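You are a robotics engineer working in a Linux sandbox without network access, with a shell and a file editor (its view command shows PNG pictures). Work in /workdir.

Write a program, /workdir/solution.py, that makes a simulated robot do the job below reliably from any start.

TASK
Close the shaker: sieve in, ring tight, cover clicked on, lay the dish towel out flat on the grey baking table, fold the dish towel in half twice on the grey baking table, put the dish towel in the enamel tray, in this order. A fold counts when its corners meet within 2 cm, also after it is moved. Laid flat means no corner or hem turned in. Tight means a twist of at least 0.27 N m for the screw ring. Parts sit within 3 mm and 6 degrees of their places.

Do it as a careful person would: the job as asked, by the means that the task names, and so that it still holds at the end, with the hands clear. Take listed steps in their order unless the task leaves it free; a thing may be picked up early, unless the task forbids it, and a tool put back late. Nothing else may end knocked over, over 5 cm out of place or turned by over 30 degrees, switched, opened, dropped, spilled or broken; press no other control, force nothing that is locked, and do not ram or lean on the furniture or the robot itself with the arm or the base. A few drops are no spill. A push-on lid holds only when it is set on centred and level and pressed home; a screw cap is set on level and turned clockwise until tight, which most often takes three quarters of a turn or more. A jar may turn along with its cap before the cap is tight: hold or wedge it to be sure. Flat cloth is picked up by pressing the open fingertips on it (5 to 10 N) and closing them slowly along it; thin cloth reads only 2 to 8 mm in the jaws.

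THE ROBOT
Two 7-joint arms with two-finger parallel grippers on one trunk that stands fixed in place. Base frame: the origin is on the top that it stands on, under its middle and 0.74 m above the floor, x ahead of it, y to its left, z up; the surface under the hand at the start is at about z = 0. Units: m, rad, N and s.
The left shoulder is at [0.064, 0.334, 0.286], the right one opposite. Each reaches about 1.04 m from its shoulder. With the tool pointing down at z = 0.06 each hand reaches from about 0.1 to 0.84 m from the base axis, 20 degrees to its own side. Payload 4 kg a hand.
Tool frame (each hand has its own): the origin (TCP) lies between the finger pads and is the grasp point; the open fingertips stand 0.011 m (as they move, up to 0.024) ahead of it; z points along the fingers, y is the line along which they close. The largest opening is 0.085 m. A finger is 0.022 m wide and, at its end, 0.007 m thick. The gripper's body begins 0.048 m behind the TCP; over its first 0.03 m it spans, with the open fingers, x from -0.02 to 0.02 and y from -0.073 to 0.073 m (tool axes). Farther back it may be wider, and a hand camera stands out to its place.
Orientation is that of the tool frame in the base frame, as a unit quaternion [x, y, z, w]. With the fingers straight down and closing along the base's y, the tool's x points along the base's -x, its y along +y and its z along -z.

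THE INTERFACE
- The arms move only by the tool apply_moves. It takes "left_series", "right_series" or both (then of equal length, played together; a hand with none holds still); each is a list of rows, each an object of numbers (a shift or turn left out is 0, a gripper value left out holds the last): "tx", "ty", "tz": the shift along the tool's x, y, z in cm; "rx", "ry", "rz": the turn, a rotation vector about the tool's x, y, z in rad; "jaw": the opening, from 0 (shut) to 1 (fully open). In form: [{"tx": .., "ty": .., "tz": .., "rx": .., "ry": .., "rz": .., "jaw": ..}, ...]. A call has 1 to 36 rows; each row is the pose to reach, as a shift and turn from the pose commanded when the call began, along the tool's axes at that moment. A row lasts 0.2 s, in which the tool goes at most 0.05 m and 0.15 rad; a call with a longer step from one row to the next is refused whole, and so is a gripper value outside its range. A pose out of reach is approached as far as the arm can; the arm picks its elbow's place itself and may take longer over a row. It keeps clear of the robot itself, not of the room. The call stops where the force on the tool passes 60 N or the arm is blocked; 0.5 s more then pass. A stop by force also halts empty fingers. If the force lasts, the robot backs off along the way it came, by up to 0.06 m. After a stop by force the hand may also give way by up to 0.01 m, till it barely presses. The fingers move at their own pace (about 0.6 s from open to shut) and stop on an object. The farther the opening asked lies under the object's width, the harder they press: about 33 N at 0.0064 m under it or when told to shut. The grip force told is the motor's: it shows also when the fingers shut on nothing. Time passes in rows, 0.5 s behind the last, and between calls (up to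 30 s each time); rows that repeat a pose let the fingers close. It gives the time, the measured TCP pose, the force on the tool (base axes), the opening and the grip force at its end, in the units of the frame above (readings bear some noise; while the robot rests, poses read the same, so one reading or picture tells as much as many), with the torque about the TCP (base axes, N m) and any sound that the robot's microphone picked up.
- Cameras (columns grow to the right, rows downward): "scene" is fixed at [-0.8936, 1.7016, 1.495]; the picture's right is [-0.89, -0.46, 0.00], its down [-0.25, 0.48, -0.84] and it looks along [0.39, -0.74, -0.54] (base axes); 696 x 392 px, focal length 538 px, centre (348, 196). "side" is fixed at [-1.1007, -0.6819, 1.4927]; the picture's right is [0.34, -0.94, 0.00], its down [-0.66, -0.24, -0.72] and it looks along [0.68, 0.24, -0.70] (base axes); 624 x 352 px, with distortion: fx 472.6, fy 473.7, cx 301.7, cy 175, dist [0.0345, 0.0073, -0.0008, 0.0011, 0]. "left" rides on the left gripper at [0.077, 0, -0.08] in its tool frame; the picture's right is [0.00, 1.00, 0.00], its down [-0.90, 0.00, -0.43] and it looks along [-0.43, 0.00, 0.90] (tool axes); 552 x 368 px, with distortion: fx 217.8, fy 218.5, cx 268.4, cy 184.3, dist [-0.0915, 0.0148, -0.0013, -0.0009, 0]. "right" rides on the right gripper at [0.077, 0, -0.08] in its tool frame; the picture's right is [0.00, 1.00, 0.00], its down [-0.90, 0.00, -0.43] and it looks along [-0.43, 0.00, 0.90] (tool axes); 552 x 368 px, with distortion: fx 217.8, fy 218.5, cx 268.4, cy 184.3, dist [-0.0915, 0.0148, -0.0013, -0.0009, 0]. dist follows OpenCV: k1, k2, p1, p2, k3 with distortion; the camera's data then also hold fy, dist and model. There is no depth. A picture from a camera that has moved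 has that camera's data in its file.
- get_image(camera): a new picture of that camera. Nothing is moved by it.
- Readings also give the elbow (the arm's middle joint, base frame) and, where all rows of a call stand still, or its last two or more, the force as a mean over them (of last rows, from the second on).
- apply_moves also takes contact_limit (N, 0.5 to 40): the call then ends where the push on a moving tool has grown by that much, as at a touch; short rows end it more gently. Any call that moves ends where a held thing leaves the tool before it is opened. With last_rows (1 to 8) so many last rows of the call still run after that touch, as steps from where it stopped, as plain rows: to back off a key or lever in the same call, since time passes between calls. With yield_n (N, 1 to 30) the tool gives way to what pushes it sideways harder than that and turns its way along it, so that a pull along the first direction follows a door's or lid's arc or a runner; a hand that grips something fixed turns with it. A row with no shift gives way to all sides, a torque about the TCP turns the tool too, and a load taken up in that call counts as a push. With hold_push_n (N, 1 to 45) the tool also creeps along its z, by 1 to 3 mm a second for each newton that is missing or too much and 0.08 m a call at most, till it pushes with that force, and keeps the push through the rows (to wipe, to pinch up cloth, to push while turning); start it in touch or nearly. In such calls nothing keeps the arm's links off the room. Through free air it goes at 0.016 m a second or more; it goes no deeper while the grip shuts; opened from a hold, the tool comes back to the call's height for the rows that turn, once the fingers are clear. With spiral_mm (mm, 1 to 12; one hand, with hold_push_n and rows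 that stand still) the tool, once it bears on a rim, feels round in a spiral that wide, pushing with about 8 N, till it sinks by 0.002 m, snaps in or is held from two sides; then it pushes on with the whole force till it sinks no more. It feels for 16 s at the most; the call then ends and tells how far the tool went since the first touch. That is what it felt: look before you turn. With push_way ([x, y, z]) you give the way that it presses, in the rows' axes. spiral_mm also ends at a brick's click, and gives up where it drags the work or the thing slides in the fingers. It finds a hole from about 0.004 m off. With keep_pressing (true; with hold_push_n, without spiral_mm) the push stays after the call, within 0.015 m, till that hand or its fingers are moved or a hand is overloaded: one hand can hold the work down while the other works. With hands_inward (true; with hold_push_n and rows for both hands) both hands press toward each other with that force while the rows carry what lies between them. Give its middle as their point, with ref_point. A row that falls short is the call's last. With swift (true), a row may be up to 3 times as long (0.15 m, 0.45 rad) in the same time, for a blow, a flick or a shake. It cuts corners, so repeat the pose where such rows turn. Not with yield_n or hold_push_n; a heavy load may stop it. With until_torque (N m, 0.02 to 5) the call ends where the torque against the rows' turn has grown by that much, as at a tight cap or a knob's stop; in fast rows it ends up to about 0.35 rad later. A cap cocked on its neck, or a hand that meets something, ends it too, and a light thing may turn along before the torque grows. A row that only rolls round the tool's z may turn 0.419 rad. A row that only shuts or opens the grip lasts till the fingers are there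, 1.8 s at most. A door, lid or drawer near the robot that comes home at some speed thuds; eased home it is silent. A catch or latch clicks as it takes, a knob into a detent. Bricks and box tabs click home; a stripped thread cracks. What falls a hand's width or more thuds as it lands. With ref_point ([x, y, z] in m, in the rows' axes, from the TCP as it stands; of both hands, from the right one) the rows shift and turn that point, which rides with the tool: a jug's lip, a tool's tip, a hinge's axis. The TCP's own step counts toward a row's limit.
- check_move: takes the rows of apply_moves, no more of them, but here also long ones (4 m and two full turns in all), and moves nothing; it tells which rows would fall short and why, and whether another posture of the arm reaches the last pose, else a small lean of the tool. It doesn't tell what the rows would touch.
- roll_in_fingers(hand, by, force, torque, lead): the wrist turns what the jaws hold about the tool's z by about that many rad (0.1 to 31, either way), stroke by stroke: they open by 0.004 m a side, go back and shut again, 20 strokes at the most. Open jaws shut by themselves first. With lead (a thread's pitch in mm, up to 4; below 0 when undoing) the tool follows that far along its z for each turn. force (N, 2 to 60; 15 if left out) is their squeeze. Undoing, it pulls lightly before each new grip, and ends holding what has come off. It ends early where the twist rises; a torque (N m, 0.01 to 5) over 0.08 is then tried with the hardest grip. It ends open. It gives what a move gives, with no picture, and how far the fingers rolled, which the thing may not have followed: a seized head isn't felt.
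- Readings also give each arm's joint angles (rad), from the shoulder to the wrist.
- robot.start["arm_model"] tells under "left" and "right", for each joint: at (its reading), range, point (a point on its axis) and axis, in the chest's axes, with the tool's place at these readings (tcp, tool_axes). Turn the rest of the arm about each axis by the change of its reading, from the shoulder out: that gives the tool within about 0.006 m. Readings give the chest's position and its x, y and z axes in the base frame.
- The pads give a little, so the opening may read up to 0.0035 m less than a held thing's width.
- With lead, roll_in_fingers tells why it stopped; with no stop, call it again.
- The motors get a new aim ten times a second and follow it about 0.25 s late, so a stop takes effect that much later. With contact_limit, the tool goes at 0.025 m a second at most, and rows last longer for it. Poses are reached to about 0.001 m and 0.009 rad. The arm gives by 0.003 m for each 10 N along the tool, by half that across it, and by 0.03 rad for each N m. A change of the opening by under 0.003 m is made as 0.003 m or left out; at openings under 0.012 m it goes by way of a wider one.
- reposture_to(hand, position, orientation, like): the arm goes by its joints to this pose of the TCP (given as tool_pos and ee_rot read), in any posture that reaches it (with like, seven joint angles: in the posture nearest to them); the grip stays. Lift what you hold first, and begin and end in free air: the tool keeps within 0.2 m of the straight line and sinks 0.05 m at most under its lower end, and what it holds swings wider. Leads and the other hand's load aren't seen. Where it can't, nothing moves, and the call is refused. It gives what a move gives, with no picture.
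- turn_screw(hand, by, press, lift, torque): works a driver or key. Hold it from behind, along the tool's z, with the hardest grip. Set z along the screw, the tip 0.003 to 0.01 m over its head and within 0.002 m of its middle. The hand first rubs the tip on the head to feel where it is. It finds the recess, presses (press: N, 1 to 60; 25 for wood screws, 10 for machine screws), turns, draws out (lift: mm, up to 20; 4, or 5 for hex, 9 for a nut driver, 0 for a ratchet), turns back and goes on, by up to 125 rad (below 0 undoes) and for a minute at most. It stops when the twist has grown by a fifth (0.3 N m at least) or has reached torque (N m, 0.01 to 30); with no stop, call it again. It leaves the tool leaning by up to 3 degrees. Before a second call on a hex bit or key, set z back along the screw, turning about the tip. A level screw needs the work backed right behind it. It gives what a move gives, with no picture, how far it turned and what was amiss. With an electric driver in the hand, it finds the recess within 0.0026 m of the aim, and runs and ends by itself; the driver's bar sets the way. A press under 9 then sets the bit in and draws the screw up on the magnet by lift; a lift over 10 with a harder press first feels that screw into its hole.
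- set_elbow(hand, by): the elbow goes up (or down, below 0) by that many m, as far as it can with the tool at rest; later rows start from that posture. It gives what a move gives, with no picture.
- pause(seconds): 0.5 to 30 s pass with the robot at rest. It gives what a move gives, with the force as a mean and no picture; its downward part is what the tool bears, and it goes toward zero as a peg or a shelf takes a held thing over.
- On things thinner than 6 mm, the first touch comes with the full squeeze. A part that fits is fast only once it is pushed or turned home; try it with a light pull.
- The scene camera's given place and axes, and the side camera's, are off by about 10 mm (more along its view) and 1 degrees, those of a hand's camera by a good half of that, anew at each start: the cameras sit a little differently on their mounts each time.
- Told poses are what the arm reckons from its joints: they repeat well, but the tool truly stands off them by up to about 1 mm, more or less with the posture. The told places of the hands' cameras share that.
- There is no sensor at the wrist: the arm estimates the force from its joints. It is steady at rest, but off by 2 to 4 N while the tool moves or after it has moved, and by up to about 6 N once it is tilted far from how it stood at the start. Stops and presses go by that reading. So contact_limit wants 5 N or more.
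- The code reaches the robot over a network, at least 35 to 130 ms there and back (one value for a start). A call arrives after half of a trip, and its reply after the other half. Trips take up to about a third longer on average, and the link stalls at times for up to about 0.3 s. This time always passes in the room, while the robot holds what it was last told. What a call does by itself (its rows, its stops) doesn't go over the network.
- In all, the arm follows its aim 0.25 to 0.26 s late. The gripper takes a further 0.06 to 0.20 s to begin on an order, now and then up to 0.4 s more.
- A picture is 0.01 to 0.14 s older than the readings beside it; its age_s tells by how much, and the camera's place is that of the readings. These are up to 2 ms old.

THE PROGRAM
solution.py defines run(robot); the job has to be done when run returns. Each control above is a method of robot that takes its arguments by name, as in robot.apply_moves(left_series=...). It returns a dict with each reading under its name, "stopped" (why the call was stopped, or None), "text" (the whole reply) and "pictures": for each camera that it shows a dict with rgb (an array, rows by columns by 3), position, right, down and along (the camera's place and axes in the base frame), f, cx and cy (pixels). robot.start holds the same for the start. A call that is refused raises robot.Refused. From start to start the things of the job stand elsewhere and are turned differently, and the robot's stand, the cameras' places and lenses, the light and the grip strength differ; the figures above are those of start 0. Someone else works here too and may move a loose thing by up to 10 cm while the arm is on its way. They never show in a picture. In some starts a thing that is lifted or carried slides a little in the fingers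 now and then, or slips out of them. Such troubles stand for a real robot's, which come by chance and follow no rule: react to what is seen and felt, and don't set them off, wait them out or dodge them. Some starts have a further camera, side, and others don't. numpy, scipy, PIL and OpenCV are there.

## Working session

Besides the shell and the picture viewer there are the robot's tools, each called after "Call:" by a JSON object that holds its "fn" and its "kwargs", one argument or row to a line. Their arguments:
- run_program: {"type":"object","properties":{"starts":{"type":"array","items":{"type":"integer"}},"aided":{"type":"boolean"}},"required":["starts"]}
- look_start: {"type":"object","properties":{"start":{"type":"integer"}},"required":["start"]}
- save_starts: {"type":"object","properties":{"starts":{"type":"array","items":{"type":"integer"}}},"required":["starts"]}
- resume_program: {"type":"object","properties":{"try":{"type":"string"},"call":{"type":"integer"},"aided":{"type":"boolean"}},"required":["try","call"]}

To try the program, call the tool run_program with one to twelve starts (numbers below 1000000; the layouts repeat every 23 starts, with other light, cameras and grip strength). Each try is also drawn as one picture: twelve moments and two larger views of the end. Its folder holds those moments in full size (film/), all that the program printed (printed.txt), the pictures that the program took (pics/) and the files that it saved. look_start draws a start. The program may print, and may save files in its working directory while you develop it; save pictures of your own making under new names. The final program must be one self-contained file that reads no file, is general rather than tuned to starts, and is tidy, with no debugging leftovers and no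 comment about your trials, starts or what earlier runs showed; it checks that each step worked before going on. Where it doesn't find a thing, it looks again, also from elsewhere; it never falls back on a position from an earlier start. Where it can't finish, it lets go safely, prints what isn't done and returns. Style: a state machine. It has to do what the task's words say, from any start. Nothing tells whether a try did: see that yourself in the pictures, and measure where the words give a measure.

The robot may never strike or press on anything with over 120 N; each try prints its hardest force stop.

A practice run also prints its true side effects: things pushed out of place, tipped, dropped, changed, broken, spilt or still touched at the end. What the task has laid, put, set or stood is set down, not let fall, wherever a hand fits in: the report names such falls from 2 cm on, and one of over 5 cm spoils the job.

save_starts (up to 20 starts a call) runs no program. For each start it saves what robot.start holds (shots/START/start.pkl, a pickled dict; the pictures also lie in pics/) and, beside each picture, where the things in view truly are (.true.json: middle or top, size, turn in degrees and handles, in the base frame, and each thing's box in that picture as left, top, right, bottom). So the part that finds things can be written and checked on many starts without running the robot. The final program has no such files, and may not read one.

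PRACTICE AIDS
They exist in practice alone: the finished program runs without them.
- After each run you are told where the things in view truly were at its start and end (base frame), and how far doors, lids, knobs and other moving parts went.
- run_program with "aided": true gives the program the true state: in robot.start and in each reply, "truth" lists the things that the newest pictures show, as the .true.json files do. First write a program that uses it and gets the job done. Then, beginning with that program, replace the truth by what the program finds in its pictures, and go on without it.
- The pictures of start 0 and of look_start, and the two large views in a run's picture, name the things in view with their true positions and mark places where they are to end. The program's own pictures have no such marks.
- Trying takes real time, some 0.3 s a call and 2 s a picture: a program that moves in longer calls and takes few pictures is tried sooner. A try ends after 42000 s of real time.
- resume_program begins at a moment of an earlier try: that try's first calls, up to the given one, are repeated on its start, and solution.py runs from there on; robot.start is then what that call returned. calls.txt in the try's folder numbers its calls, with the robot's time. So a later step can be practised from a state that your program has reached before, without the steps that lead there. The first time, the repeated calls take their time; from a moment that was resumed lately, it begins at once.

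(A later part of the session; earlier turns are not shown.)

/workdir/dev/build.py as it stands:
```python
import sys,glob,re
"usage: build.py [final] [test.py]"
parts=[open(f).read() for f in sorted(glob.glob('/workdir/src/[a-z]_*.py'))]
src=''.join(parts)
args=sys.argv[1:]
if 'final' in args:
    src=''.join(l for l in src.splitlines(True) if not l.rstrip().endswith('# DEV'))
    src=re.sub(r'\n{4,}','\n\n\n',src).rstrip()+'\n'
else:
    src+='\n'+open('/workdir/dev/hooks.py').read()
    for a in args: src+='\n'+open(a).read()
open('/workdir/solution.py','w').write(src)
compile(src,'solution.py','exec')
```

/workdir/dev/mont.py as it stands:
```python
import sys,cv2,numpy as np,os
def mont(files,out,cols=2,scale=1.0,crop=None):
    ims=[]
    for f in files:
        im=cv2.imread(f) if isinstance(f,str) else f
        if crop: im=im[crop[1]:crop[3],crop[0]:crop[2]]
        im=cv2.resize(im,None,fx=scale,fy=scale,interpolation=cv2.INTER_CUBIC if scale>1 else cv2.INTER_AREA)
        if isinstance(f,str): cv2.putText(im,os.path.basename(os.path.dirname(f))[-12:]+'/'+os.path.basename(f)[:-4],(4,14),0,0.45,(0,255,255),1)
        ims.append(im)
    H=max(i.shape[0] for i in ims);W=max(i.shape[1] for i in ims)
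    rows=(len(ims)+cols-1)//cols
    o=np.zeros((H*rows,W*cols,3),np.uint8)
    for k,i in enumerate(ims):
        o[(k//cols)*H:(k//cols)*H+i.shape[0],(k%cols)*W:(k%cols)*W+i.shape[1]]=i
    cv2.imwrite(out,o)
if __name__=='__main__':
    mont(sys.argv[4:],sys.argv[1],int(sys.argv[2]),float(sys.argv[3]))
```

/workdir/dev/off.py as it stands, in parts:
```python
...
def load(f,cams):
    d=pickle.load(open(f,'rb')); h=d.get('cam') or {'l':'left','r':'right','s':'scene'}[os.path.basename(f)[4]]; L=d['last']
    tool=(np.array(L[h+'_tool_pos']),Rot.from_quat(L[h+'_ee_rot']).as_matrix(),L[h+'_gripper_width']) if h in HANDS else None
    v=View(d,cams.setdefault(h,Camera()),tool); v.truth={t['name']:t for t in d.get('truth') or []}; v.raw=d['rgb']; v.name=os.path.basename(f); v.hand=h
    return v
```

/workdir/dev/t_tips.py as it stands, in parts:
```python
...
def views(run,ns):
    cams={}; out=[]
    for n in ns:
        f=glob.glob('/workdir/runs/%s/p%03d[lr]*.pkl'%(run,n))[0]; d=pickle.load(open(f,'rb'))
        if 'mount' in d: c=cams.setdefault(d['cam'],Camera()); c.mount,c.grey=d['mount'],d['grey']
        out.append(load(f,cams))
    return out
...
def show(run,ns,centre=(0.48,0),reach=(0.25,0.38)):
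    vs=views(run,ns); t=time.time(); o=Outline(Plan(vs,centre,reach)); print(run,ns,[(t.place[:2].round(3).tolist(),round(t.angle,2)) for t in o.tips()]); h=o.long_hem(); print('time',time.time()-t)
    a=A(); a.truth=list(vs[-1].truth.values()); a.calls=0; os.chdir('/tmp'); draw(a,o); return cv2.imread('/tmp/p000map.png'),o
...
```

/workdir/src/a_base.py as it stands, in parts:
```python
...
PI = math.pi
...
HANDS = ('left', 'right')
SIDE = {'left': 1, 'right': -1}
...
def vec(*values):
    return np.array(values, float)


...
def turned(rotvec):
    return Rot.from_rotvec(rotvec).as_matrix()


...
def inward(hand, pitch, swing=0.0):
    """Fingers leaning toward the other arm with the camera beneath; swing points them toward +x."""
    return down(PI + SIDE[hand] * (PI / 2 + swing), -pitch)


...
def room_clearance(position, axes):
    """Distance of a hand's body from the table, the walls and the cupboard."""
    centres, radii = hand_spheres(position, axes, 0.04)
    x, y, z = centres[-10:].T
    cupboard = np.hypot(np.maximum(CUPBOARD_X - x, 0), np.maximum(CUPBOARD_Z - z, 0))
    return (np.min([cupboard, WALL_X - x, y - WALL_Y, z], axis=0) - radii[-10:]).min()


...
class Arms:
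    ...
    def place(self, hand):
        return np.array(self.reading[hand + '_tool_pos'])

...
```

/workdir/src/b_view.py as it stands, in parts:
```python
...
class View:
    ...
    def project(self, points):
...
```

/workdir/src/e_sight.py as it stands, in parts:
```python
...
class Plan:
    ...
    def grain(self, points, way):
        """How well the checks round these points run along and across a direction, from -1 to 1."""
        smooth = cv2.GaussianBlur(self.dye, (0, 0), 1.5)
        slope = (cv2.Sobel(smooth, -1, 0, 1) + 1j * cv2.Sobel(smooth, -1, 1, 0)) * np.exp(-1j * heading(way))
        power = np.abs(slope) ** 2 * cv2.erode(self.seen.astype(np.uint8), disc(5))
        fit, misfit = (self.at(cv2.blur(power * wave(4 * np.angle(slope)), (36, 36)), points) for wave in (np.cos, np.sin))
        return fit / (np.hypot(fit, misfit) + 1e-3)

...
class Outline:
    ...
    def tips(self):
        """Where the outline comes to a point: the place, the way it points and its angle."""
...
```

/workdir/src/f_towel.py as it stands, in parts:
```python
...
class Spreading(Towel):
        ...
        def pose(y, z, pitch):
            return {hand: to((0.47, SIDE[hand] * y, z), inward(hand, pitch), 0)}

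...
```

```bash
cd /workdir; cat src/e_sight.py src/f_towel.py; cat dev/t.py
```

```text
# ---------------------------------------------------------------- seeing the towel and the tray

LONG, SHORT = 0.495, 0.336      # the towel's sides
Tip = collections.namedtuple('Tip', 'place out angle')


def disc(radius):
    return cv2.getStructuringElement(cv2.MORPH_ELLIPSE, (2 * radius + 1,) * 2)


def dye(view):
    """How much of the towel's red each pixel shows; wood and enamel, which are yellow too, show none."""
    return view.redness - np.maximum(view.yellowness, 0) * 0.8


class Plan:
    """Views joined into a map of a level plane, with a pixel to the millimetre (rows along x, columns along y)."""

    def __init__(self, views, centre, reach, solids=(), height=0.002):
        self.origin = vec(centre[0] - reach[0], centre[1] - reach[1], height)
        cells = np.moveaxis(np.mgrid[:int(2000 * reach[0]), :int(2000 * reach[1])], 0, -1)
        points = self.world(cells)
        self.dye, self.level, self.yellow, best = (np.zeros(cells.shape[:2], np.float32) for _ in range(4))
        for view in views:
            coarse = view.project(self.world(np.moveaxis(np.mgrid[1.5:len(cells):4, 1.5:cells.shape[1]:4], 0, -1)))
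            pixels = cv2.resize(coarse.astype(np.float32), None, fx=4, fy=4)[:len(cells), :cells.shape[1]]
            pixels = np.pad(pixels, [(0, n - m) for n, m in zip(cells.shape, pixels.shape)], 'edge')
            sharpness = (sample(view.clear(solids, 4), pixels) > 0.99) * (view.place[2] - height) / norm(points - view.place) ** 3
            better = sharpness > best
            for target, image in ((self.dye, dye(view)), (self.level, view.level), (self.yellow, view.yellowness)):
                target[better] = sample(image, pixels)[better]
            best = np.maximum(best, sharpness)
        self.seen = best > 0

    def world(self, cells):
        return self.origin + np.concatenate([cells * 0.001, np.zeros(np.shape(cells)[:-1] + (1,))], axis=-1)

    def at(self, image, points):
        return sample(image.astype(np.float32), (points - self.origin)[..., 1::-1] * 1000)

    def grain(self, points, way):
        """How well the checks round these points run along and across a direction, from -1 to 1."""
        smooth = cv2.GaussianBlur(self.dye, (0, 0), 1.5)
        slope = (cv2.Sobel(smooth, -1, 0, 1) + 1j * cv2.Sobel(smooth, -1, 1, 0)) * np.exp(-1j * heading(way))
        power = np.abs(slope) ** 2 * cv2.erode(self.seen.astype(np.uint8), disc(5))
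        fit, misfit = (self.at(cv2.blur(power * wave(4 * np.angle(slope)), (36, 36)), points) for wave in (np.cos, np.sin))
        return fit / (np.hypot(fit, misfit) + 1e-3)

    def towel(self):
        """The cells that the towel covers: its checks, with the pale stripes between them closed."""
        dyed = self.dye > np.maximum(0.1, 0.45 * cv2.dilate(self.dye, disc(3)))
        dyed = cv2.morphologyEx(dyed.astype(np.uint8), cv2.MORPH_OPEN, np.ones((3, 3)))
        dyed &= cv2.dilate((self.dye > 0.45).astype(np.uint8), disc(16))
        patches = blobs(cv2.morphologyEx(dyed, cv2.MORPH_CLOSE, disc(9)), 6000)
        if not patches:
            raise Failed('the towel is not in view')
        return patches[0]


class Outline:
    """The edge of the towel on a plan, as points in order round it."""

    def __init__(self, plan):
        self.plan, self.mask = plan, plan.towel()
        cells = max(cv2.findContours(self.mask.astype(np.uint8), cv2.RETR_EXTERNAL, cv2.CHAIN_APPROX_NONE)[0], key=len)
        self.area, cells = cv2.contourArea(cells) * 1e-6, cells[:, 0, ::-1]
        self.points = plan.world(cells) * [1, 1, 0]
        self.true = cv2.erode(plan.seen.astype(np.uint8), disc(4), borderValue=0)[tuple(cells.T)] > 0
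        self.centre = plan.world(np.argwhere(self.mask).mean(axis=0)) * [1, 1, 0]

    def line(self, start, end):
        """The straight piece of edge near a stretch: a point on it, and its direction."""
        along = unit(end - start)
        offsets = self.points[self.true] - start
        near = (0 < offsets @ along) & (offsets @ along < norm(end - start)) & (np.abs(offsets @ np.cross(Z, along)) < 0.02)
        if near.sum() < 25:
            raise Failed("the towel's edge is not in view")
        dx, dy, x, y = cv2.fitLine((offsets[near, :2] * 1000).astype(np.float32), cv2.DIST_L1, 0, 0.01, 0.01).ravel()
        return start + vec(x, y, 0) / 1000, vec(dx, dy, 0) * np.sign(vec(dx, dy, 0) @ along)

    def corner(self, tip, first, second, span=0.11):
        """Where the edges that leave a tip in about these directions meet, and their true directions."""
        for _ in range(2):
            (p, first), (q, second) = (self.line(tip + way * 0.022, tip + way * span) for way in (first, second))
            if abs(first @ second) > 0.9:
                raise Failed('the towel has no corner there')
            tip = p + first * np.linalg.solve(np.c_[first[:2], -second[:2]], (q - p)[:2])[0]
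        return tip, first, second

    def tips(self):
        """Where the outline comes to a point: the place, the way it points and its angle."""
        ring, found = gaussian_filter1d(self.points, 3, axis=0, mode='wrap'), []
        back, ahead = (unit(np.roll(ring, shift, axis=0) - ring) for shift in (26, -26))
        angles, out = np.arccos(np.clip((back * ahead).sum(axis=1), -1, 1)), -unit(back + ahead)
        convex = self.plan.at(self.mask, ring - out * 0.01) > self.plan.at(self.mask, ring + out * 0.01)
        angles[~convex | ~minimum_filter1d(self.true, 21, mode='wrap')] = PI
        for i in np.flatnonzero((angles == minimum_filter1d(angles, 51, mode='wrap')) & (angles < 2.5)):
            found.append(Tip(self.points[i], out[i], angles[i]))
        return found

    def long_hem(self, usable=bool):
        """The two tips that are likeliest to be the ends of an uncovered long hem; None if there are none."""
        found = []
        for first, second in itertools.combinations(filter(usable, self.tips()), 2):
            way, length = second.place - first.place, norm(second.place - first.place)
            if LONG - 0.075 < length < LONG + 0.025:
                line, inside = first.place + np.linspace(0.08, 0.92, 16)[:, None] * way, unit(np.cross(Z, way))
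                inside *= np.sign(inside @ (self.centre - first.place))
                straight = self.plan.grain(line + inside * 0.028, way).mean()
                bare = 1 - self.plan.at(self.mask, line - inside * 0.02).mean()
                blunt = sum(max(0, tip.angle - 1.75) for tip in (first, second))
                found.append((straight + 0.5 * bare - blunt - 6 * abs(length - LONG), first, second))
                say('hem', first.place, second.place, 'len %.3f straight %.2f bare %.2f blunt %.2f -> %.2f' % (length, straight, bare, blunt, found[-1][0]))  # DEV
        return max(found, key=lambda hem: hem[0])[1:] if found else None

    def corners(self):
        """The corners of a four-sided towel, anticlockwise, beginning with a long side that runs toward +y or +x."""
        centre, size, angle = cv2.minAreaRect((self.points[:, :2] * 1000).astype(np.float32))
        along = turned(Z * (math.radians(angle) + PI / 2 * (size[1] > size[0])))[:, 0]
        along *= np.sign(along @ (0.5, 1, 0))
        across = np.cross(Z, along)
        return np.array([self.corner((vec(*centre, 0) + along * a * max(size) / 2 + across * b * min(size) / 2) / 1000,
                                     -along * a, -across * b)[0] for a, b in ((-1, -1), (1, -1), (1, 1), (-1, 1))])

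    def bluntness(self, corners):
        return np.array([norm(self.points - corner).min() for corner in corners])


def red_patch(view, solids=()):
    """Where the towel lies as one view shows it, as points of the table; None if it does not show."""
    red = cv2.morphologyEx(((dye(view) > 0.45) * view.clear(solids)).astype(np.uint8), cv2.MORPH_OPEN, np.ones((2, 2)))
    for patch in blobs(cv2.morphologyEx(red, cv2.MORPH_CLOSE, disc(6)), 300)[:2]:
        points = view.on_plane(pixels_of(patch), 0.02) * [1, 1, 0]
        x, y, _ = np.median(points, axis=0)
        if -0.07 < x < WALL_X and WALL_Y < y < 0.47:
            return points
    return None


# ---------------------------------------------------------------- handling the towel

def touching(point, axes, width, clearance):
    """Where the TCP stands when the lowest corners of the pads are just over a point of the table."""
    return at_height(point, clearance) - axes[:, 2] * tip_ahead(width) + axes[:, 0] * np.clip(0.11 * axes[2, 0], -0.011, 0.011)


def holding(point, axes, width=None):
    """The pose in which the shut fingertips are at a point."""
    return to(point - axes[:, 2] * tip_ahead(0), axes, width)


def leaning(way, angle):
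    """The turn that leans a hand's wrist toward a level direction."""
    return turned(np.cross(Z, way) * angle)


def yaw_of(axes):
    return heading(axes[:, 1]) - PI / 2


def wrist_roll(hand, position, yaw):
    """About how far the last joint of a hand that points down is from the middle of its range."""
    return wrapped(yaw - PI - heading(position - SHOULDER[hand]))


def pinch_axes(hand, point, way, turn=0.0):
    """A hand's axes for a pinch that closes along `way` as nearly as reach allows and can then make that turn."""
    offset, pitch = np.mgrid[-1.5:1.51:0.05, -0.6:0.61:0.025].reshape(2, -1)
    easy = heading(point - SHOULDER[hand]) + PI + 0.4 * SIDE[hand] - turn / 2
    yaw = easy + wrapped(heading(way) + PI / 2 + offset - easy, PI)
    wrist = norm((point - SHOULDER[hand])[:2] + 0.31 * (np.sin(pitch) * [np.cos(yaw), np.sin(yaw)]).T)
    best = np.argmin(offset ** 2 + pitch ** 2 + 100 * np.abs(wrist - np.clip(wrist, 0.275, 0.7)))
    return down(yaw[best], pitch[best])


class Towel:
    """What all work on the towel shares: looking at it, pinching it up and letting it go."""

    MIDDLE = vec(0.48, 0, 0)    # of the free part of the table in front of both arms
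    SURVEY = {h: to((0.49, 0.18 * SIDE[h], 0.28), inward(h, 0), OPEN) for h in HANDS}
    ASIDE = {h: to((0.47, 0.45 * SIDE[h], 0.25), inward(h, 0.6), OPEN) for h in HANDS}

    def __init__(self, arms, eyes):
        self.arms, self.eyes = arms, eyes
        self.red_things = []    # outlines of what must not be taken for the towel

    def take_posture(self):
        for hand in HANDS:
            self.arms.reposture(hand, *self.SURVEY[hand][:2])

    def approach(self, key):
        """Move empty hands through free air, turning each wrist the way that it can go."""
        halfway, far = {}, False
        for hand, (goal, axes, width) in key.items():
            start, now = self.arms.place(hand), self.arms.axes(hand)
            turn = (wrist_roll(hand, goal, yaw_of(axes)) - wrist_roll(hand, start, yaw_of(now))
                    + heading(goal - SHOULDER[hand]) - heading(start - SHOULDER[hand]))
            far |= abs(turn) > 2.8
            halfway[hand] = to(at_height((start + goal) / 2, max(start[2], goal[2])), down(yaw_of(now) + turn / 2), width)
        if far:
            self.arms.leave(halfway)
        self.arms.leave(key)

    def outline(self, *hands, centre=MIDDLE, reach=(0.25, 0.38)):
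        outline = Outline(Plan([self.eyes.look(h) for h in hands], centre, reach, self.red_things))
        draw(self.arms, outline)  # DEV
        return outline

    def survey(self):
        """Look down on the working area with both cameras."""
        self.approach(self.SURVEY)
        return self.outline(*HANDS)

    def find(self):
        """Points of the towel, wherever it lies."""
        stations = [('right', (0.36, -0.22, 0.24), down(1.1 * PI)), *[(h, *self.SURVEY[h][:2]) for h in HANDS],
                    ('right', (0.42, -0.6, 0.28), down(0.8 * PI, 0.1)), ('left', (0.38, 0.3, 0.28), down(PI))]
        for hand, position, axes in stations:
            points = red_patch(self.eyes.look_from(hand, vec(*position), axes), self.red_things)
            if points is not None:
                return points
        raise Failed('the towel was not found')

    def clear(self, tip):
        """Whether the fingers have room round a tip."""
        return self.board.beyond(tip.place)[0] > 0.03

    def holds(self, hand):
        return self.arms.width(hand) > 0.0006

    def check_hold(self, *hands):
        for hand in hands:
            if not self.holds(hand):
                raise Failed(f'the {hand} hand does not hold the towel')

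    def pinch(self, spots, width, push=7, clearance=0.004):
        """Pinch the cloth up from the table; spots gives a point and the hand's axes for each hand."""
        arms = self.arms
        goals = {h: touching(point, axes, width, clearance) for h, (point, axes) in spots.items()}
        self.approach({h: to(goals[h] + Z * 0.06, spots[h][1], width) for h in spots})
        arms.leave({h: to(goals[h]) for h in spots})
        rows = [{}] * 2 + [{'jaw': float(w / OPEN)} for w in np.arange(width - 0.01, 0.012, -0.01)] + [{'jaw': 0}]
        arms.call('apply_moves', **{h + '_series': rows for h in spots}, hold_push_n=push)
        snap(self.eyes, 'shut', list(spots))  # DEV


class Spreading(Towel):
    """Untangles the towel and lays it out flat, with its long sides across in front of the robot."""

    NEAR = 0.29                 # where the near hem is laid

    def pinch_tips(self, tips, turns):
        """Pinch up tips of the towel; a hand that stays empty tries again farther in."""
        for inset, width in ((0.009, 0.038), (0.022, 0.06)):
            spots = {h: tip.place - tip.out * inset for h, tip in tips.items()}
            self.pinch({h: (spots[h], pinch_axes(h, spots[h], tip.out, turns[h])) for h, tip in tips.items()}, width)
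            tips = {h: tip for h, tip in tips.items() if not self.holds(h)}
            if not tips:
                return
            self.arms.go({**{h: to(width=0.03) for h in tips}, 'rows': 2})
            self.arms.leave({h: to(self.arms.place(h) + Z * 0.05) for h in tips})
        raise Failed('the towel could not be pinched up')

    def take_tip(self):
        """Grip the towel by the tip that sticks out farthest; tells with which hand."""
        points = self.find()
        centre = np.median(points, axis=0)
        hand = 'left' if centre[1] > 0.05 else 'right'
        end = points[np.argmax(norm(points - centre) - 2 * np.maximum(0.2 - points[:, 0], 0))]
        axes = pinch_axes(hand, end, np.cross(Z, end - SHOULDER[hand]))
        self.approach({hand: to(touching(end, axes, 0, 0.13), axes, OPEN), OTHER[hand]: self.ASIDE[OTHER[hand]]})
        outline = self.outline(hand, centre=end, reach=(0.2, 0.2))
        tips = [tip for tip in outline.tips() if norm(tip.place - end) < 0.07 and self.clear(tip)]
        if not tips:
            raise Failed('the towel shows no tip')
        tip = max(tips, key=lambda tip: norm(tip.place - centre) - 0.1 * tip.angle)
        say('first', hand, end, tip.place, tip.out, tip.angle)  # DEV
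        self.pinch_tips({hand: tip}, {hand: 0})
        return hand

    def drag(self, hand):
        """Let the towel hang from one hand and draw it out across the table; gives its outline."""
        arms, other = self.arms, OTHER[hand]

        def pose(y, z, pitch):
            return {hand: to((0.47, SIDE[hand] * y, z), inward(hand, pitch), 0)}

        self.approach({other: self.ASIDE[other]})
        arms.go({hand: to(at_height(arms.place(hand), 0.15))}, pose(0.05, 0.5, 1.1), pose(-0.2, 0.62, 1.35),
                pose(-0.28, 0.62, 1.35), soft=3)
        snap(self.eyes, 'hang', [other])  # DEV
        arms.go(pose(-0.17, 0.55, 1.3), pose(0.1, 0.29, 1.0), {**pose(0.34, 0.06, 0.6), other: self.SURVEY[other]},
                pose(0.4, 0.04, 0.6), soft=3)
        self.check_hold(hand)
        return self.outline(other)

    def untangle(self):
        """Hand over hand until two opposite corners are held, then lay the towel out by them."""
        arms, hand = self.arms, self.take_tip()
        for last in (False,) * 4 + (True,):
            tips, other = self.drag(hand).tips(), OTHER[hand]
            if not tips:
                raise Failed("the towel's tail is not in view")
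            tail = max(tips, key=lambda tip: norm(tip.place - arms.place(hand)))
            length = norm((tail.place - arms.place(hand))[:2])
            say('tail', tail.place, tail.angle, 'length', length)  # DEV
            self.pinch_tips({other: tail}, {other: 0})
            if last or length > 0.54:
                return self.lay_out({h: inward(h, 0, -PI / 4) for h in HANDS})
            arms.go({hand: to(width=0.04), 'rows': 2})
            arms.leave({hand: to(arms.place(hand) + vec(0, 0.04 * SIDE[hand], 0.06))})
            hand = other

    def spread(self, ends, centre):
        """Lift the towel by the ends of a long hem and lay it out anew."""
        tips = dict(zip(HANDS, sorted(ends, key=lambda end: -end.place[1])))
        turns_over = np.cross(tips['left'].place - tips['right'].place, centre - tips['right'].place)[2] > 0
        outs = {h: vec(1, -SIDE[h], 0) * (1 if turns_over else -1) for h in HANDS}
        turns = {h: wrapped(heading(outs[h]) - heading(tips[h].out)) for h in HANDS}
        say('spread', turns_over, turns)  # DEV
        self.pinch_tips(tips, turns)
        yaws = {h: yaw_of(self.arms.axes(h)) + turns[h] for h in HANDS}
        self.lay_out({h: down(yaws[h] + wrapped(SIDE[h] * PI / 4 - yaws[h], PI)) for h in HANDS})

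    def lay_out(self, upright):
        """Let the towel hang taut between the hands and lay it down toward the robot."""
        arms, near = self.arms, self.NEAR
        half = norm((arms.place('left') - arms.place('right'))[:2]) / 2 - 0.01

        def both(x, z, lean, aside=0.0, width=0):
            return {h: holding(vec(x, SIDE[h] * (half + aside), z), leaning(-X, lean) @ upright[h], width) for h in HANDS}

        arms.go({h: to(at_height(arms.place(h), 0.1)) for h in HANDS}, both(0.55, 0.28, 0.3), both(0.6, 0.37, 0.5), soft=3)
        self.check_hold(*HANDS)
        arms.go(both(0.6, 0.37, 0.5, 0.295 - half), step=0.003, contact_limit=6)
        half = (arms.place('left') - arms.place('right'))[1] / 2 - 0.004
        snap(self.eyes, 'taut', ['left'])  # DEV
        arms.go(both(near + 0.365, 0.35, 0.5), both(near + 0.275, 0.28, 0.45), both(near + 0.185, 0.19, 0.3),
                both(near + 0.02, 0.025, -0.08, -0.002), both(near, 0.008, -0.15, -0.004), soft=3)
        self.check_hold(*HANDS)
        snap(self.eyes, 'laid')  # DEV
        arms.go({**both(near, 0.01, -0.15, -0.004, 0.04), 'rows': 2})
        arms.leave(both(near - 0.005, 0.07, -0.15, 0.005, None))
def run(robot):
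    arms,eyes,towel=setup(robot)
    try:
        eyes.look_from('right',vec(0.17,-0.63,0.26),down(0.8*PI))
        towel.take_posture()
        towel.untangle()
        for _ in range(2):
            o=towel.survey(); ends=o.long_hem(towel.clear)
            if not ends: break
            towel.spread(ends,o.centre)
        else: towel.survey()
    except Failed as e: say('FAILED',e)
```

```bash
cd /workdir; python3 dev/build.py dev/t.py; cat dev/hooks.py; cat dev/g.sh dev/l.sh dev/t_tips.py; cat dev/fold_head.py dev/fold_tail.py
```

```text
def keep(arms, camera, picture, cam=None, tag=''):
    name='p%03d%s'%(arms.calls,camera[0])
    d=dict(picture); d['last']={k:v for k,v in arms.reading.items() if k not in('pictures','arm_model')}; d['truth']=arms.truth; d['cam']=camera
    if cam: d['mount']=cam.mount.copy(); d['grey']=cam.grey
    pickle.dump(d,open(name+'.pkl','wb'))
    cv2.imwrite(name+tag+'.png',picture['rgb'][:,:,::-1])
    if not tag: say(arms.calls,'pic',name)
def thing(arms,name):
    if not isinstance(name,str): name={'can':'shaker can','sieve':'sieve top','ring':'screw ring','cover':'dust cover'}[name.name]
    t=next((t for t in arms.truth or [] if t['name']==name),None)
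    return t and {k:v for k,v in t.items() if k in('centre','tilt','own_corners','lies_open','yaw')}
    
def corners(arms):
    return np.array(thing(arms,'dish towel')['own_corners'])
def gaps(arms,tag):
    t=thing(arms,'dish towel')
    if not t: return say('GAPS',tag,'unseen')
    c=np.array(t['own_corners']); D=lambda i,j:int(1000*norm(c[i]-c[j]))
    say('GAPS',tag,' '.join('(%d %d %d)'%tuple(np.round(p*1000)) for p in c),'01:%d 32:%d 03:%d 12:%d 02:%d 13:%d'%(D(0,1),D(3,2),D(0,3),D(1,2),D(0,2),D(1,3)),t.get('lies_open'))
def snap(eyes,tag,hands=HANDS):
    for h in hands:
        p=eyes.arms.call('get_image',camera=h)['pictures'][h]; keep(eyes.arms,h,p,eyes.cameras.get(h),tag)
    gaps(eyes.arms,tag)
def lowest(arms):
    t=thing(arms,'dish towel')
    if not t: return 'unseen'
    c=np.array(t['own_corners']); return 'true', int(c[:,2].argmin()), c[c[:,2].argmin()].tolist()
def draw(arms,o):
    p=o.plan; im=cv2.applyColorMap(np.clip((p.dye+0.2)*200,0,255).astype(np.uint8),cv2.COLORMAP_TURBO)
    for q,tr in zip(((o.points-p.origin)*1000).astype(int),o.true): im[q[0],q[1]]=255*tr
    t=thing(arms,'dish towel')
    for i,c in enumerate(t['own_corners'] if t else []):
        q=((np.array(c)-p.origin)*1000).astype(int); cv2.circle(im,(int(q[1]),int(q[0])),2,(255,0,255),-1)
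    for tip in o.tips():
        q=((tip.place-p.origin)*1000).astype(int); r=(q+tip.out*30).astype(int); cv2.line(im,(int(q[1]),int(q[0])),(int(r[1]),int(r[0])),(255,255,255) if tip.angle<1.9 else (0,0,0),2)
    cv2.imwrite('p%03dmap.png'%arms.calls,im[::-1,::-1]); gaps(arms,'survey')
def start_no(): return int(os.getcwd().split('start')[-1])
def setup(robot,cached=True):
    arms=Arms(robot); eyes=Eyes(arms); towel=Spreading(arms,eyes); f='/workdir/dev/state_%d.pkl'%start_no()
    if not os.path.exists(f):
        sh=Shaker(arms,eyes); sh.prepare()
        pickle.dump(({h:(c.mount,c.grey) for h,c in eyes.cameras.items()},sh.can,[RING.solid(*sh.loose[RING])] if RING in sh.loose else []),open(f,'wb'))
    cams,can,towel.red_things=pickle.load(open(f,'rb'))
    towel.board=Board(vec(0.135,0.16,0,0.1,0.125))
    for h in HANDS: eyes.cameras[h].mount,eyes.cameras[h].grey=cams[h]
    return arms,eyes,towel
def peek(eyes,hand='left'):
    eyes.arms.call('get_image',camera=hand); return corners(eyes.arms)
def mm(v): return np.round(np.array(v)*1000).astype(int).tolist()
cd /workdir; for r in runs/$1_*; do echo $r; grep -E "GAPS|FAILED|first|tail|hem|spread|\||${2:-zzz}" $r/log.txt | grep -v "${3:-zzz}" | cut -c1-150; done; date
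cd /workdir; r=$(ls -d runs/* | tail -1); echo $r; grep -E "GAPS|FAILED|${1:-zzz}|\|" $r/log.txt | cut -c1-170; python3 dev/mont.py v/a.png 3 ${2:-0.8} $r/p*.png
exec(open('/workdir/dev/off.py').read()); exec(open('/workdir/dev/hooks.py').read())
sys.path.insert(0,'/workdir/dev'); from mont import mont
np.set_printoptions(precision=3,suppress=True)
def views(run,ns):
    cams={}; out=[]
    for n in ns:
        f=glob.glob('/workdir/runs/%s/p%03d[lr]*.pkl'%(run,n))[0]; d=pickle.load(open(f,'rb'))
        if 'mount' in d: c=cams.setdefault(d['cam'],Camera()); c.mount,c.grey=d['mount'],d['grey']
        out.append(load(f,cams))
    return out
class A: pass
def show(run,ns,centre=(0.48,0),reach=(0.25,0.38)):
    vs=views(run,ns); t=time.time(); o=Outline(Plan(vs,centre,reach)); print(run,ns,[(t.place[:2].round(3).tolist(),round(t.angle,2)) for t in o.tips()]); h=o.long_hem(); print('time',time.time()-t)
    a=A(); a.truth=list(vs[-1].truth.values()); a.calls=0; os.chdir('/tmp'); draw(a,o); return cv2.imread('/tmp/p000map.png'),o
if __name__=='__main__':
    ims=[show('033_start3',(83,84))[0],show('033_start6',(74,75))[0],show('033_start6',(106,107))[0],show('033_start6',(124,125))[0]]
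    for run in ('033_start3','033_start6'):
        n=int(open('/workdir/runs/%s/log.txt'%run).read().split('\nlift')[0].split('\n')[-1].split()[0])
        ims.append(show(run,(n,),(0.2,-0.2),(0.25,0.25))[0])
    mont(ims,'/workdir/v/m.png',3,0.7)
def pinch(arms,eyes,spots,w,push,clearance,before=(),tag='',pre=False):
    goals={h:touching(p,ax,w,clearance) for h,(p,ax) in spots.items()}
    arms.go(*before,{h:to(goals[h]+Z*0.04,spots[h][1],w) for h in spots},{h:to(goals[h]) for h in spots})
    if pre: snap(eyes,'before'+tag,list(spots))
    rows=[{}]*2+[{'jaw':float(x/OPEN)} for x in np.arange(w-0.01,0.012,-0.01)]+[{'jaw':0}]
    arms.call('apply_moves',**{h+'_series':rows for h in spots},hold_push_n=push)
    snap(eyes,'after'+tag,list(spots)[:1])
def fold(arms,eyes,length,start,turn,way,tag,lean=0.0,drag=0.05):
    held={h:(arms.place(h)+arms.axes(h)[:,2]*tip_ahead(0),arms.axes(h)) for h in HANDS}; mid=at_height(sum(p for p,_ in held.values())/2,0); R=turned(Z*turn)
    def both(p,z,R=R,width=0,a=0,back=0):
        L=turned(np.cross(Z,way)*a*lean)
        return {h:to(at_height(p+R@(q-mid),z)-(L@R@ax)[:,2]*(tip_ahead(0)+back),L@R@ax,width) for h,(q,ax) in held.items()}
    arms.go(both(mid,length*0.8,np.eye(3)),both(mid,length+0.015,np.eye(3)),both(start,length+0.012),soft=3); snap(eyes,'apex'+tag,['right'])
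    c=corners(arms)
    if norm(c[0]-c[1])>0.06: raise Failed('fell')
    T=length+drag
    arms.go(*[both(start+way*s,z,a=a) for s,z,a in ((0.065,length-0.033,0.2),(0.125,length-0.083,0.5),(T-0.038,0.04,0.9),(T,0.013,1))],soft=3); snap(eyes,'end'+tag,['right'])
    arms.go({**both(start+way*T,0.013+0.006*lean,width=0.025,a=1),'rows':2})
    arms.leave(both(start+way*(T+0.01),0.02,width=None,a=1,back=0.06))
    return start+way*T
def fold1(arms,eyes):
    c=peek(eyes); c[:,2]=0; c[3]=c[0]+c[2]-c[1]
    far,near=(c[0]+c[1])/2,(c[2]+c[3])/2; u=unit(far-near); a=heading(u); w=0.046
    spots={'left':(far-u*0.020,down(a+PI,0.05)),'right':(near+u*0.016,down(a+PI,0))}
    pinch(arms,eyes,spots,w,10,0.003,[{'left':to((0.56,0.15,0.15),spots['left'][1],w),'right':to((0.38,-0.15,0.15),spots['right'][1],w)}],'1')
    end=fold(arms,eyes,LONG/2,vec(0.46,-0.07,0),-a,Y,'1')
    arms.leave({'left':to((0.5,0.27,0.17),down(PI/2),OPEN),'right':to((0.42,0.0,0.17),down(PI/2),OPEN)}); snap(eyes,'top1')
def fold2(arms,eyes,land=-100,lean=0.75,end=(0.42,-0.06,0)):
    c=peek(eyes); c[:,2]=0
    u=unit(c[0]-c[3]) if abs(norm(c[0]-c[3])-SHORT)<0.004 else unit(c[1]-c[2]); v=np.cross(Z,u); mid=c[1]-u*(SHORT/2+0.002)+u*((c[0]-c[1])@u)/2; hem=mid+v*max(0,(c[0]-c[1])@v); crease=mid+v*((c[0]-c[1])@v/2+LONG/2-0.002); a=heading(u)
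    spots={'right':(hem+v*0.014,down(a+0.5*PI)),'left':(crease-v*0.018,down(a+0.5*PI))}
    pinch(arms,eyes,spots,0.08,10,0.006,(),'2')
    way=turned(Z*math.radians(land))[:,0]
    end=fold(arms,eyes,SHORT/2,vec(*end)-way*(SHORT/2+0.05),math.radians(land+180)-a,way,'2',lean)
    arms.leave({'left':to((0.36,0.15,0.2),down(PI),OPEN),'right':to((0.48,-0.2,0.16),down(PI*1.2),OPEN)}); snap(eyes,'top2')
def edge_pinch(arms,eyes,tip,out,w=0.065,outside=0.007,thick=0.0048,push=8):
    base=pinch_axes('right',tip,out); p=tip+out*(outside-w/2)
    def ax(width): return turned(np.cross(Z,out)*math.asin(thick/(max(width,0.016)+0.004)))@base
    goal=touching(p,ax(w),w,0.008)
    arms.go({'right':to(goal+Z*0.05,ax(w),w)},{'right':to(goal)}); snap(eyes,'before3',['right'])
    ws=[w,w]+list(np.arange(w-0.01,0.012,-0.01))+[0]
    rows=arms.series('right',[(goal+(ax(w)-ax(x))[:,2]*0.02,ax(x),x) for x in ws])
    arms.call('apply_moves',right_series=rows,hold_push_n=push); snap(eyes,'after3',['right'])
    return base
def carry(arms,eyes,land,z=0.07):
    c=peek(eyes,'right')[:3].mean(axis=0)*[1,1,0]; R0=turned(Z*math.radians(land+90)); tip=c-R0@vec(0.245,0.166,0); out=-R0@unit(vec(1,1,0))
    ax=edge_pinch(arms,eyes,tip,out)
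    centre=vec(0.156,-0.574,0); yaw=math.radians(-13); R=turned(Z*yaw); E=centre-R@vec(0.112,0.075,0)
    T=lambda deg:turned(Z*math.radians(deg-(land+90)))@ax
    arms.move('right',to(at_height(arms.place('right')+vec(-0.005,-0.03,0),0.045),ax,0),to((0.37,-0.28,0.045),T(40)),to((0.44,-0.45,0.05),T(55)),to((0.39,-0.53,z),T(20)),soft=3); snap(eyes,'mid',['right'])
    arms.move('right',to((0.25,-0.575,z+0.008),T(-15)),to(at_height(E+X*0.03,z),T(-15)),to(at_height(E,0.04)),soft=3); snap(eyes,'tray',['right'])
    arms.grip('right',0.03); arms.leave({'right':to(at_height(E,0.1))}); arms.leave({'right':to(at_height(centre+vec(0.03,-0.05,0),0.22),down(PI*0.8),OPEN)}); snap(eyes,'top3',['right'])
```

Call:
{"fn": "run_program", "kwargs": {
  "starts": [3,6],
  "aided": true
}}

```text
start 3: the program ran to its end; ended at 45 s after 15 calls; force stops 0; side effects: dish towel is still touched; picture: runs/048_start3/film.png
truly, at the start (base frame, m): sieve top middle [0.226, 0.212, 0.022], turned 130.0 degrees; screw ring middle [0.041, 0.22, 0.02], turned -144.0 degrees; dust cover middle [0.112, 0.088, 0.019], turned 70.0 degrees; dish towel middle [0.156, -0.186, 0.025], its own corners [[0.227, -0.292, 0.001], [0.125, -0.169, 0.001], [0.03, -0.14, 0.003], [0.232, -0.243, 0.026]], 15% lying open; grey baking table top [0.33, -0.23, 0.0], turned 90.0 degrees; towel tray top [0.129, -0.594, 0.004], turned -90.0 degrees; enamel tray middle [0.129, -0.594, 0.014], turned -90.0 degrees
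truly, at the end (base frame, m): sieve top middle [0.226, 0.212, 0.022], turned 130.0 degrees; screw ring middle [0.041, 0.22, 0.02], turned -144.0 degrees; dust cover middle [0.112, 0.088, 0.019], turned 70.0 degrees; dish towel middle [0.164, -0.183, 0.022], its own corners [[0.236, -0.282, 0.001], [0.128, -0.169, 0.001], [0.037, -0.15, 0.004], [0.249, -0.231, 0.016]], 15% lying open; grey baking table top [0.33, -0.23, 0.0], turned 90.0 degrees; towel tray top [0.129, -0.594, 0.004], turned -90.0 degrees; shaker can middle [0.195, 0.125, 0.055], turned -90.0 degrees; small drying board middle [0.135, 0.16, 0.006], turned -90.0 degrees; enamel tray middle [0.129, -0.594, 0.014], turned -90.0 degrees

start 6: the program ran to its end; ended at 45 s after 15 calls; force stops 0; side effects: dish towel is still touched; picture: runs/048_start6/film.png
truly, at the start (base frame, m): sieve top middle [0.216, 0.207, 0.022], turned -63.0 degrees; screw ring middle [0.049, 0.214, 0.02], turned 28.0 degrees; dust cover middle [0.107, 0.112, 0.019], turned 44.0 degrees; dish towel middle [0.157, -0.206, 0.027], its own corners [[0.221, -0.309, 0.001], [0.12, -0.196, 0.001], [0.02, -0.173, 0.002], [0.231, -0.275, 0.044]], 15% lying open; grey baking table top [0.33, -0.23, 0.0], turned 90.0 degrees; towel tray top [0.133, -0.656, 0.004], turned -70.0 degrees; enamel tray middle [0.133, -0.656, 0.014], turned -70.0 degrees; shaker can middle [0.195, 0.125, 0.055], turned -90.0 degrees
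truly, at the end (base frame, m): sieve top middle [0.216, 0.207, 0.022], turned -63.0 degrees; screw ring middle [0.049, 0.214, 0.02], turned 28.0 degrees; dust cover middle [0.107, 0.112, 0.019], turned 44.0 degrees; dish towel middle [0.165, -0.211, 0.021], its own corners [[0.212, -0.292, 0.001], [0.121, -0.198, 0.001], [0.026, -0.177, 0.003], [0.229, -0.28, 0.002]], 15% lying open; grey baking table top [0.33, -0.23, 0.0], turned 90.0 degrees; towel tray top [0.133, -0.656, 0.004], turned -70.0 degrees; pink mailer right front ear middle [0.213, -0.345, -0.356], turned to -0.0 degrees (shut 90.0, open 0.0); pink mailer front wall middle [0.212, -0.21, -0.356], turned to 0.0 degrees (shut 90.0, open 0.0); pink mailer middle [0.315, -0.21, -0.356], turned -90.0 degrees; pink mailer right outer wall middle [0.315, -0.355, -0.356], turned to -0.0 degrees (shut 90.0, open 0.0); enamel tray middle [0.133, -0.656, 0.014], turned -70.0 degrees; shaker can middle [0.195, 0.125, 0.055], turned -90.0 degrees; pink mailer right inner wall middle [0.315, -0.434, -0.356], turned to 0.0 degrees (shut 90.0, open 0.0); pink mailer back wall middle [0.418, -0.21, -0.356], turned to -0.0 degrees (shut 90.0, open 0.0); pink mailer left front ear middle [0.213, -0.075, -0.356], turned to -0.0 degrees (shut 90.0, open 0.0); pink mailer left outer wall middle [0.315, -0.065, -0.356], turned to 0.0 degrees (shut 90.0, open 0.0)
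truly, parts that move: pink mailer right front ear turns from 90 (shut) to 0 (open) degrees: -0 at the start, -0 to -0 on the way, -0 at the end; pink mailer front wall turns from 90 (shut) to 0 (open) degrees: 0 at the start, 0 to 0 on the way, 0 at the end; pink mailer right outer wall turns from 90 (shut) to 0 (open) degrees: -0 at the start, -0 to -0 on the way, -0 at the end; pink mailer right inner wall turns from 90 (shut) to 0 (open) degrees: 0 at the start, 0 to 0 on the way, 0 at the end; pink mailer back wall turns from 90 (shut) to 0 (open) degrees: -0 at the start, -0 to -0 on the way, -0 at the end; pink mailer left front ear turns from 90 (shut) to 0 (open) degrees: -0 at the start, -0 to -0 on the way, -0 at the end; pink mailer left outer wall turns from 90 (shut) to 0 (open) degrees: 0 at the start, 0 to 0 on the way, 0 at the end
```

```bash
cd /workdir; for s in 3 6; do cut -c1-200 runs/048_start$s/log.txt; done; python3 dev/mont.py v/a.png 3 0.8 runs/048_start3/p01*.png runs/048_start6/p01*.png; ls runs/048_start3
```

```text
2 apply t=4.8(10) r [0.1689, -0.6304, 0.26] F[0.3, -0.7, 1.2] w0.0853 g0
3 pic p003r
4 repos t=18.3(22) l [0.4899, 0.1798, 0.2802] F[0.6, -1.7, -1.7] w0.0853 g0
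5 repos t=26.6(15) r [0.4898, -0.1797, 0.2796] F[-0.5, -1.9, 1.3] w0.0853 g0
7 apply t=30.4(5) r [0.3599, -0.2199, 0.2404] F[0.5, 0.0, 0.6] w0.0853 g0
8 pic p008r
9 apply t=32.7(3) l [0.4685, 0.4504, 0.2498] F[-1.0, -2.4, -4.0] w0.0853 g0 r [0.27, -0.2437, 0.1555] F[-0.7, -0.7, 1.1] w0.0853 g0
10 pic p010r
GAPS survey (227 -292 1) (125 -169 1) (30 -140 3) (232 -243 26) 01:159 32:227 03:55 12:99 02:248 13:132 0.15
first right [0.2771, -0.2411, 0.0] [0.2711, -0.2051, 0.0] [0.8249, 0.5652, -0.0] 1.8798
11 apply t=35.7(4) r [0.2609, -0.2084, 0.0882] F[-1.2, 0.1, 2.3] w0.0374 g0
12 apply t=36.7(4) r [0.2611, -0.2066, 0.0282] F[-1.0, -0.4, 3.6] w0.0374 g0
13 apply t=43.6(60) r [0.2611, -0.2068, 0.0296] F[-0.6, -2.5, 6.8] w0.0040 g4
GAPS shut (236 -282 1) (128 -169 1) (37 -150 4) (249 -231 16) 01:156 32:227 03:54 12:93 02:238 13:136 0.15
15 apply t=44.5(7) l [0.4694, 0.4507, 0.2496] F[-0.9, -2.3, -3.7] w0.0853 g0
FAILED the right hand would come too near the furniture
2 apply t=5.0(10) r [0.1695, -0.6299, 0.2598] F[0.2, -0.1, -0.4] w0.0851 g0
3 pic p003r
4 repos t=18.2(21) l [0.4899, 0.1795, 0.2802] F[0.1, -3.1, 1.1] w0.0851 g0
5 repos t=26.4(11) r [0.4901, -0.1799, 0.2805] F[1.5, -0.8, 0.1] w0.0851 g0
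7 apply t=30.4(5) r [0.36, -0.2192, 0.2385] F[1.4, 0.6, -0.3] w0.0851 g0
8 pic p008r
9 apply t=33.0(5) l [0.4692, 0.4507, 0.2491] F[1.5, -1.1, -0.8] w0.0851 g0 r [0.2633, -0.2689, 0.1562] F[1.4, 1.0, -0.5] w0.0851 g0
10 pic p010r
GAPS survey (221 -309 1) (120 -196 1) (20 -173 2) (231 -275 44) 01:151 32:238 03:55 12:102 02:242 13:142 0.15
first right [0.2698, -0.267, 0.0] [0.2708, -0.281, 0.0] [0.9163, -0.4004, -0.0] 1.6509
11 apply t=35.7(4) r [0.2614, -0.2816, 0.0876] F[1.0, 0.3, 0.7] w0.0377 g0
12 apply t=36.7(4) r [0.2603, -0.2806, 0.028] F[1.5, 2.2, 2.1] w0.0377 g0
13 apply t=43.7(48) r [0.2597, -0.2815, 0.0287] F[0.3, 0.9, 7.1] w0.0030 g17
GAPS shut (212 -292 1) (121 -198 1) (26 -177 3) (229 -280 2) 01:130 32:227 03:20 12:97 02:218 13:135 0.15
15 apply t=44.7(5) l [0.4698, 0.4496, 0.2495] F[1.6, -1.2, -1.8] w0.0851 g0
FAILED the right hand would come too near the furniture
calls.txt
film
film.png
log.txt
p003r.pkl
p003r.png
p008r.pkl
p008r.png
p010map.png
p010r.pkl
p010r.png
p014r.pkl
p014rshut.png
pics
printed.txt
solution.py
```

View /workdir/v/a.png

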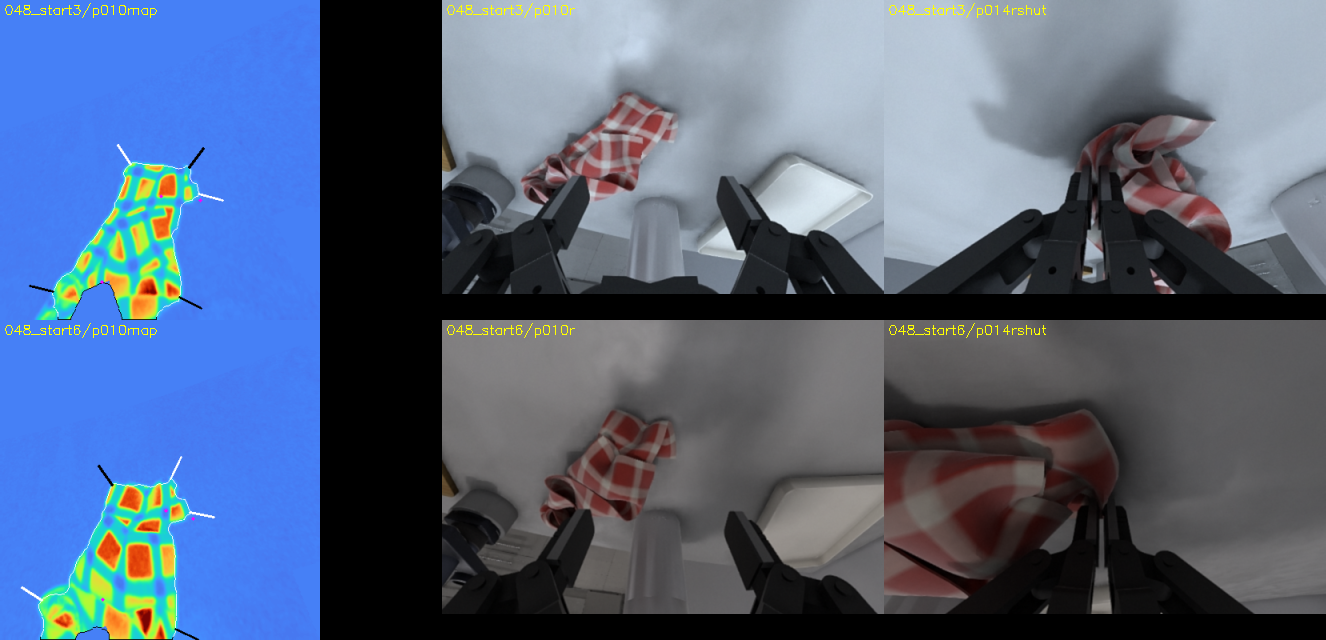

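```bash
cd /workdir; cat dev/off.py; cat > /tmp/t.py <<'E'
__name__='x'
exec(open('/workdir/dev/t_tips.py').read())
ims=[]
for run in ('048_start3','048_start6'):
    im,o=show(run,(10,),(0.25,-0.24),(0.1,0.1)); ims.append(cv2.resize(im,None,fx=3,fy=3))
    for t in o.tips():
        if t.place[0]>0.2:
            print(t.place,t.out,round(t.angle,2),'grain',[round(float(o.plan.grain((t.place-t.out*d)[None],turned(Z*PI/4)@t.out)[0]),2) for d in (0.01,0.02)])
    v=views(run,(10,))[0]; d=pickle.load(open('/workdir/runs/%s/p010r.pkl'%run,'rb')); c=v.project(np.array([0.25,-0.25,0])).astype(int)
    ims.append(cv2.resize(d['rgb'][c[1]-50:c[1]+50,c[0]-50:c[0]+50,::-1],None,fx=6,fy=6,interpolation=cv2.INTER_CUBIC))
mont(ims,'/workdir/v/m.png',4,0.55)
E
python3 /tmp/t.py
```

```text
import sys,glob,pickle,time
src=''.join(open(f).read() for f in sorted(glob.glob('/workdir/src/[a-z]_*.py')))
exec(compile(src,'src','exec'))
_log.append(sys.stdout)
def load(f,cams):
    d=pickle.load(open(f,'rb')); h=d.get('cam') or {'l':'left','r':'right','s':'scene'}[os.path.basename(f)[4]]; L=d['last']
    tool=(np.array(L[h+'_tool_pos']),Rot.from_quat(L[h+'_ee_rot']).as_matrix(),L[h+'_gripper_width']) if h in HANDS else None
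    v=View(d,cams.setdefault(h,Camera()),tool); v.truth={t['name']:t for t in d.get('truth') or []}; v.raw=d['rgb']; v.name=os.path.basename(f); v.hand=h
    return v
048_start3 (10,) [([0.234, -0.289], np.float64(1.83)), ([0.268, -0.276], np.float64(2.09)), ([0.272, -0.205], np.float64(1.87))]
time 0.031708717346191406
GAPS survey (227 -292 1) (125 -169 1) (30 -140 3) (232 -243 26) 01:159 32:227 03:55 12:99 02:248 13:132 0.15
[ 0.234 -0.289  0.   ] [-0.24  -0.971 -0.   ] 1.83 grain [-0.45, -0.42]
[ 0.268 -0.276  0.   ] [ 0.827 -0.562 -0.   ] 2.09 grain [0.86, 0.86]
[ 0.272 -0.205  0.   ] [ 0.826  0.564 -0.   ] 1.87 grain [0.89, 0.94]
048_start6 (10,) [([0.164, -0.286], np.float64(2.34)), ([0.229, -0.304], np.float64(1.54)), ([0.271, -0.281], np.float64(1.65)), ([0.263, -0.208], np.float64(1.89)), ([0.164, -0.162], np.float64(2.15))]
time 0.013852119445800781
GAPS survey (221 -309 1) (120 -196 1) (20 -173 2) (231 -275 44) 01:151 32:238 03:55 12:102 02:242 13:142 0.15
[ 0.229 -0.304  0.   ] [-0.175 -0.985 -0.   ] 1.54 grain [-0.3, -0.42]
[ 0.271 -0.281  0.   ] [ 0.916 -0.4   -0.   ] 1.65 grain [0.48, 0.42]
[ 0.263 -0.208  0.   ] [ 0.821  0.571 -0.   ] 1.89 grain [0.73, 0.72]
```

View /workdir/v/m.png

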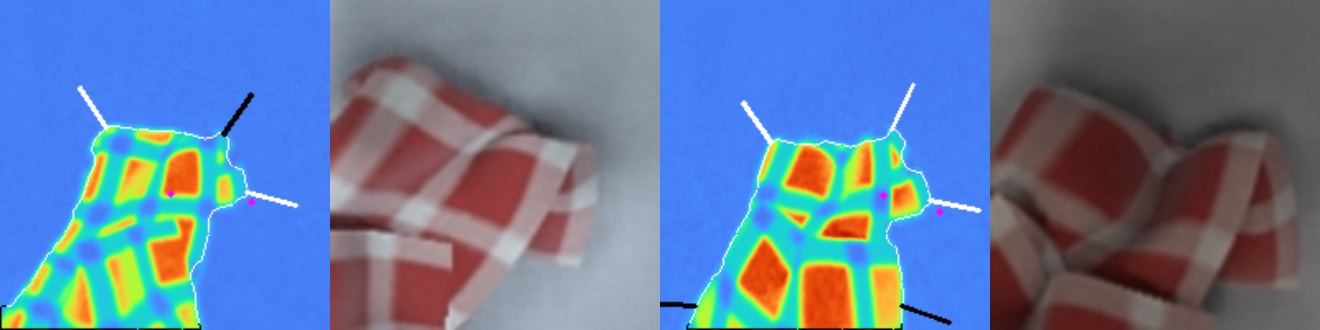

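```bash
cd /workdir; python3 - <<'E'
s=open('src/f_towel.py').read()
s=s.replace("""pose(0.05, 0.5, 1.1), pose(-0.2, 0.62, 1.35),
                pose(-0.28, 0.62, 1.35), soft=3)""","""pose(0.05, 0.48, 1.1), pose(-0.2, 0.61, 1.42),
                pose(-0.28, 0.61, 1.42), soft=3)""").replace("pose(-0.17, 0.55, 1.3)","pose(-0.17, 0.55, 1.35)")
open('src/f_towel.py','w').write(s)
E
cat > /tmp/t.py <<'E'
exec(open('/workdir/dev/off.py').read())
for h in HANDS:
  for y,z,p in ((0.05,0.48,1.1),(-0.08,0.55,1.26),(-0.2,0.61,1.42),(-0.17,0.55,1.35)): print(room_clearance(vec(0.47,SIDE[h]*y,z),inward(h,p)))
E
python3 /tmp/t.py; python3 dev/build.py dev/t.py
```

```text
0.06938520235807105
0.045196758402730235
0.03343010432737741
0.07210792700115715
0.06938520235807105
0.045196758402730235
0.03343010432737741
0.07210792700115715
```

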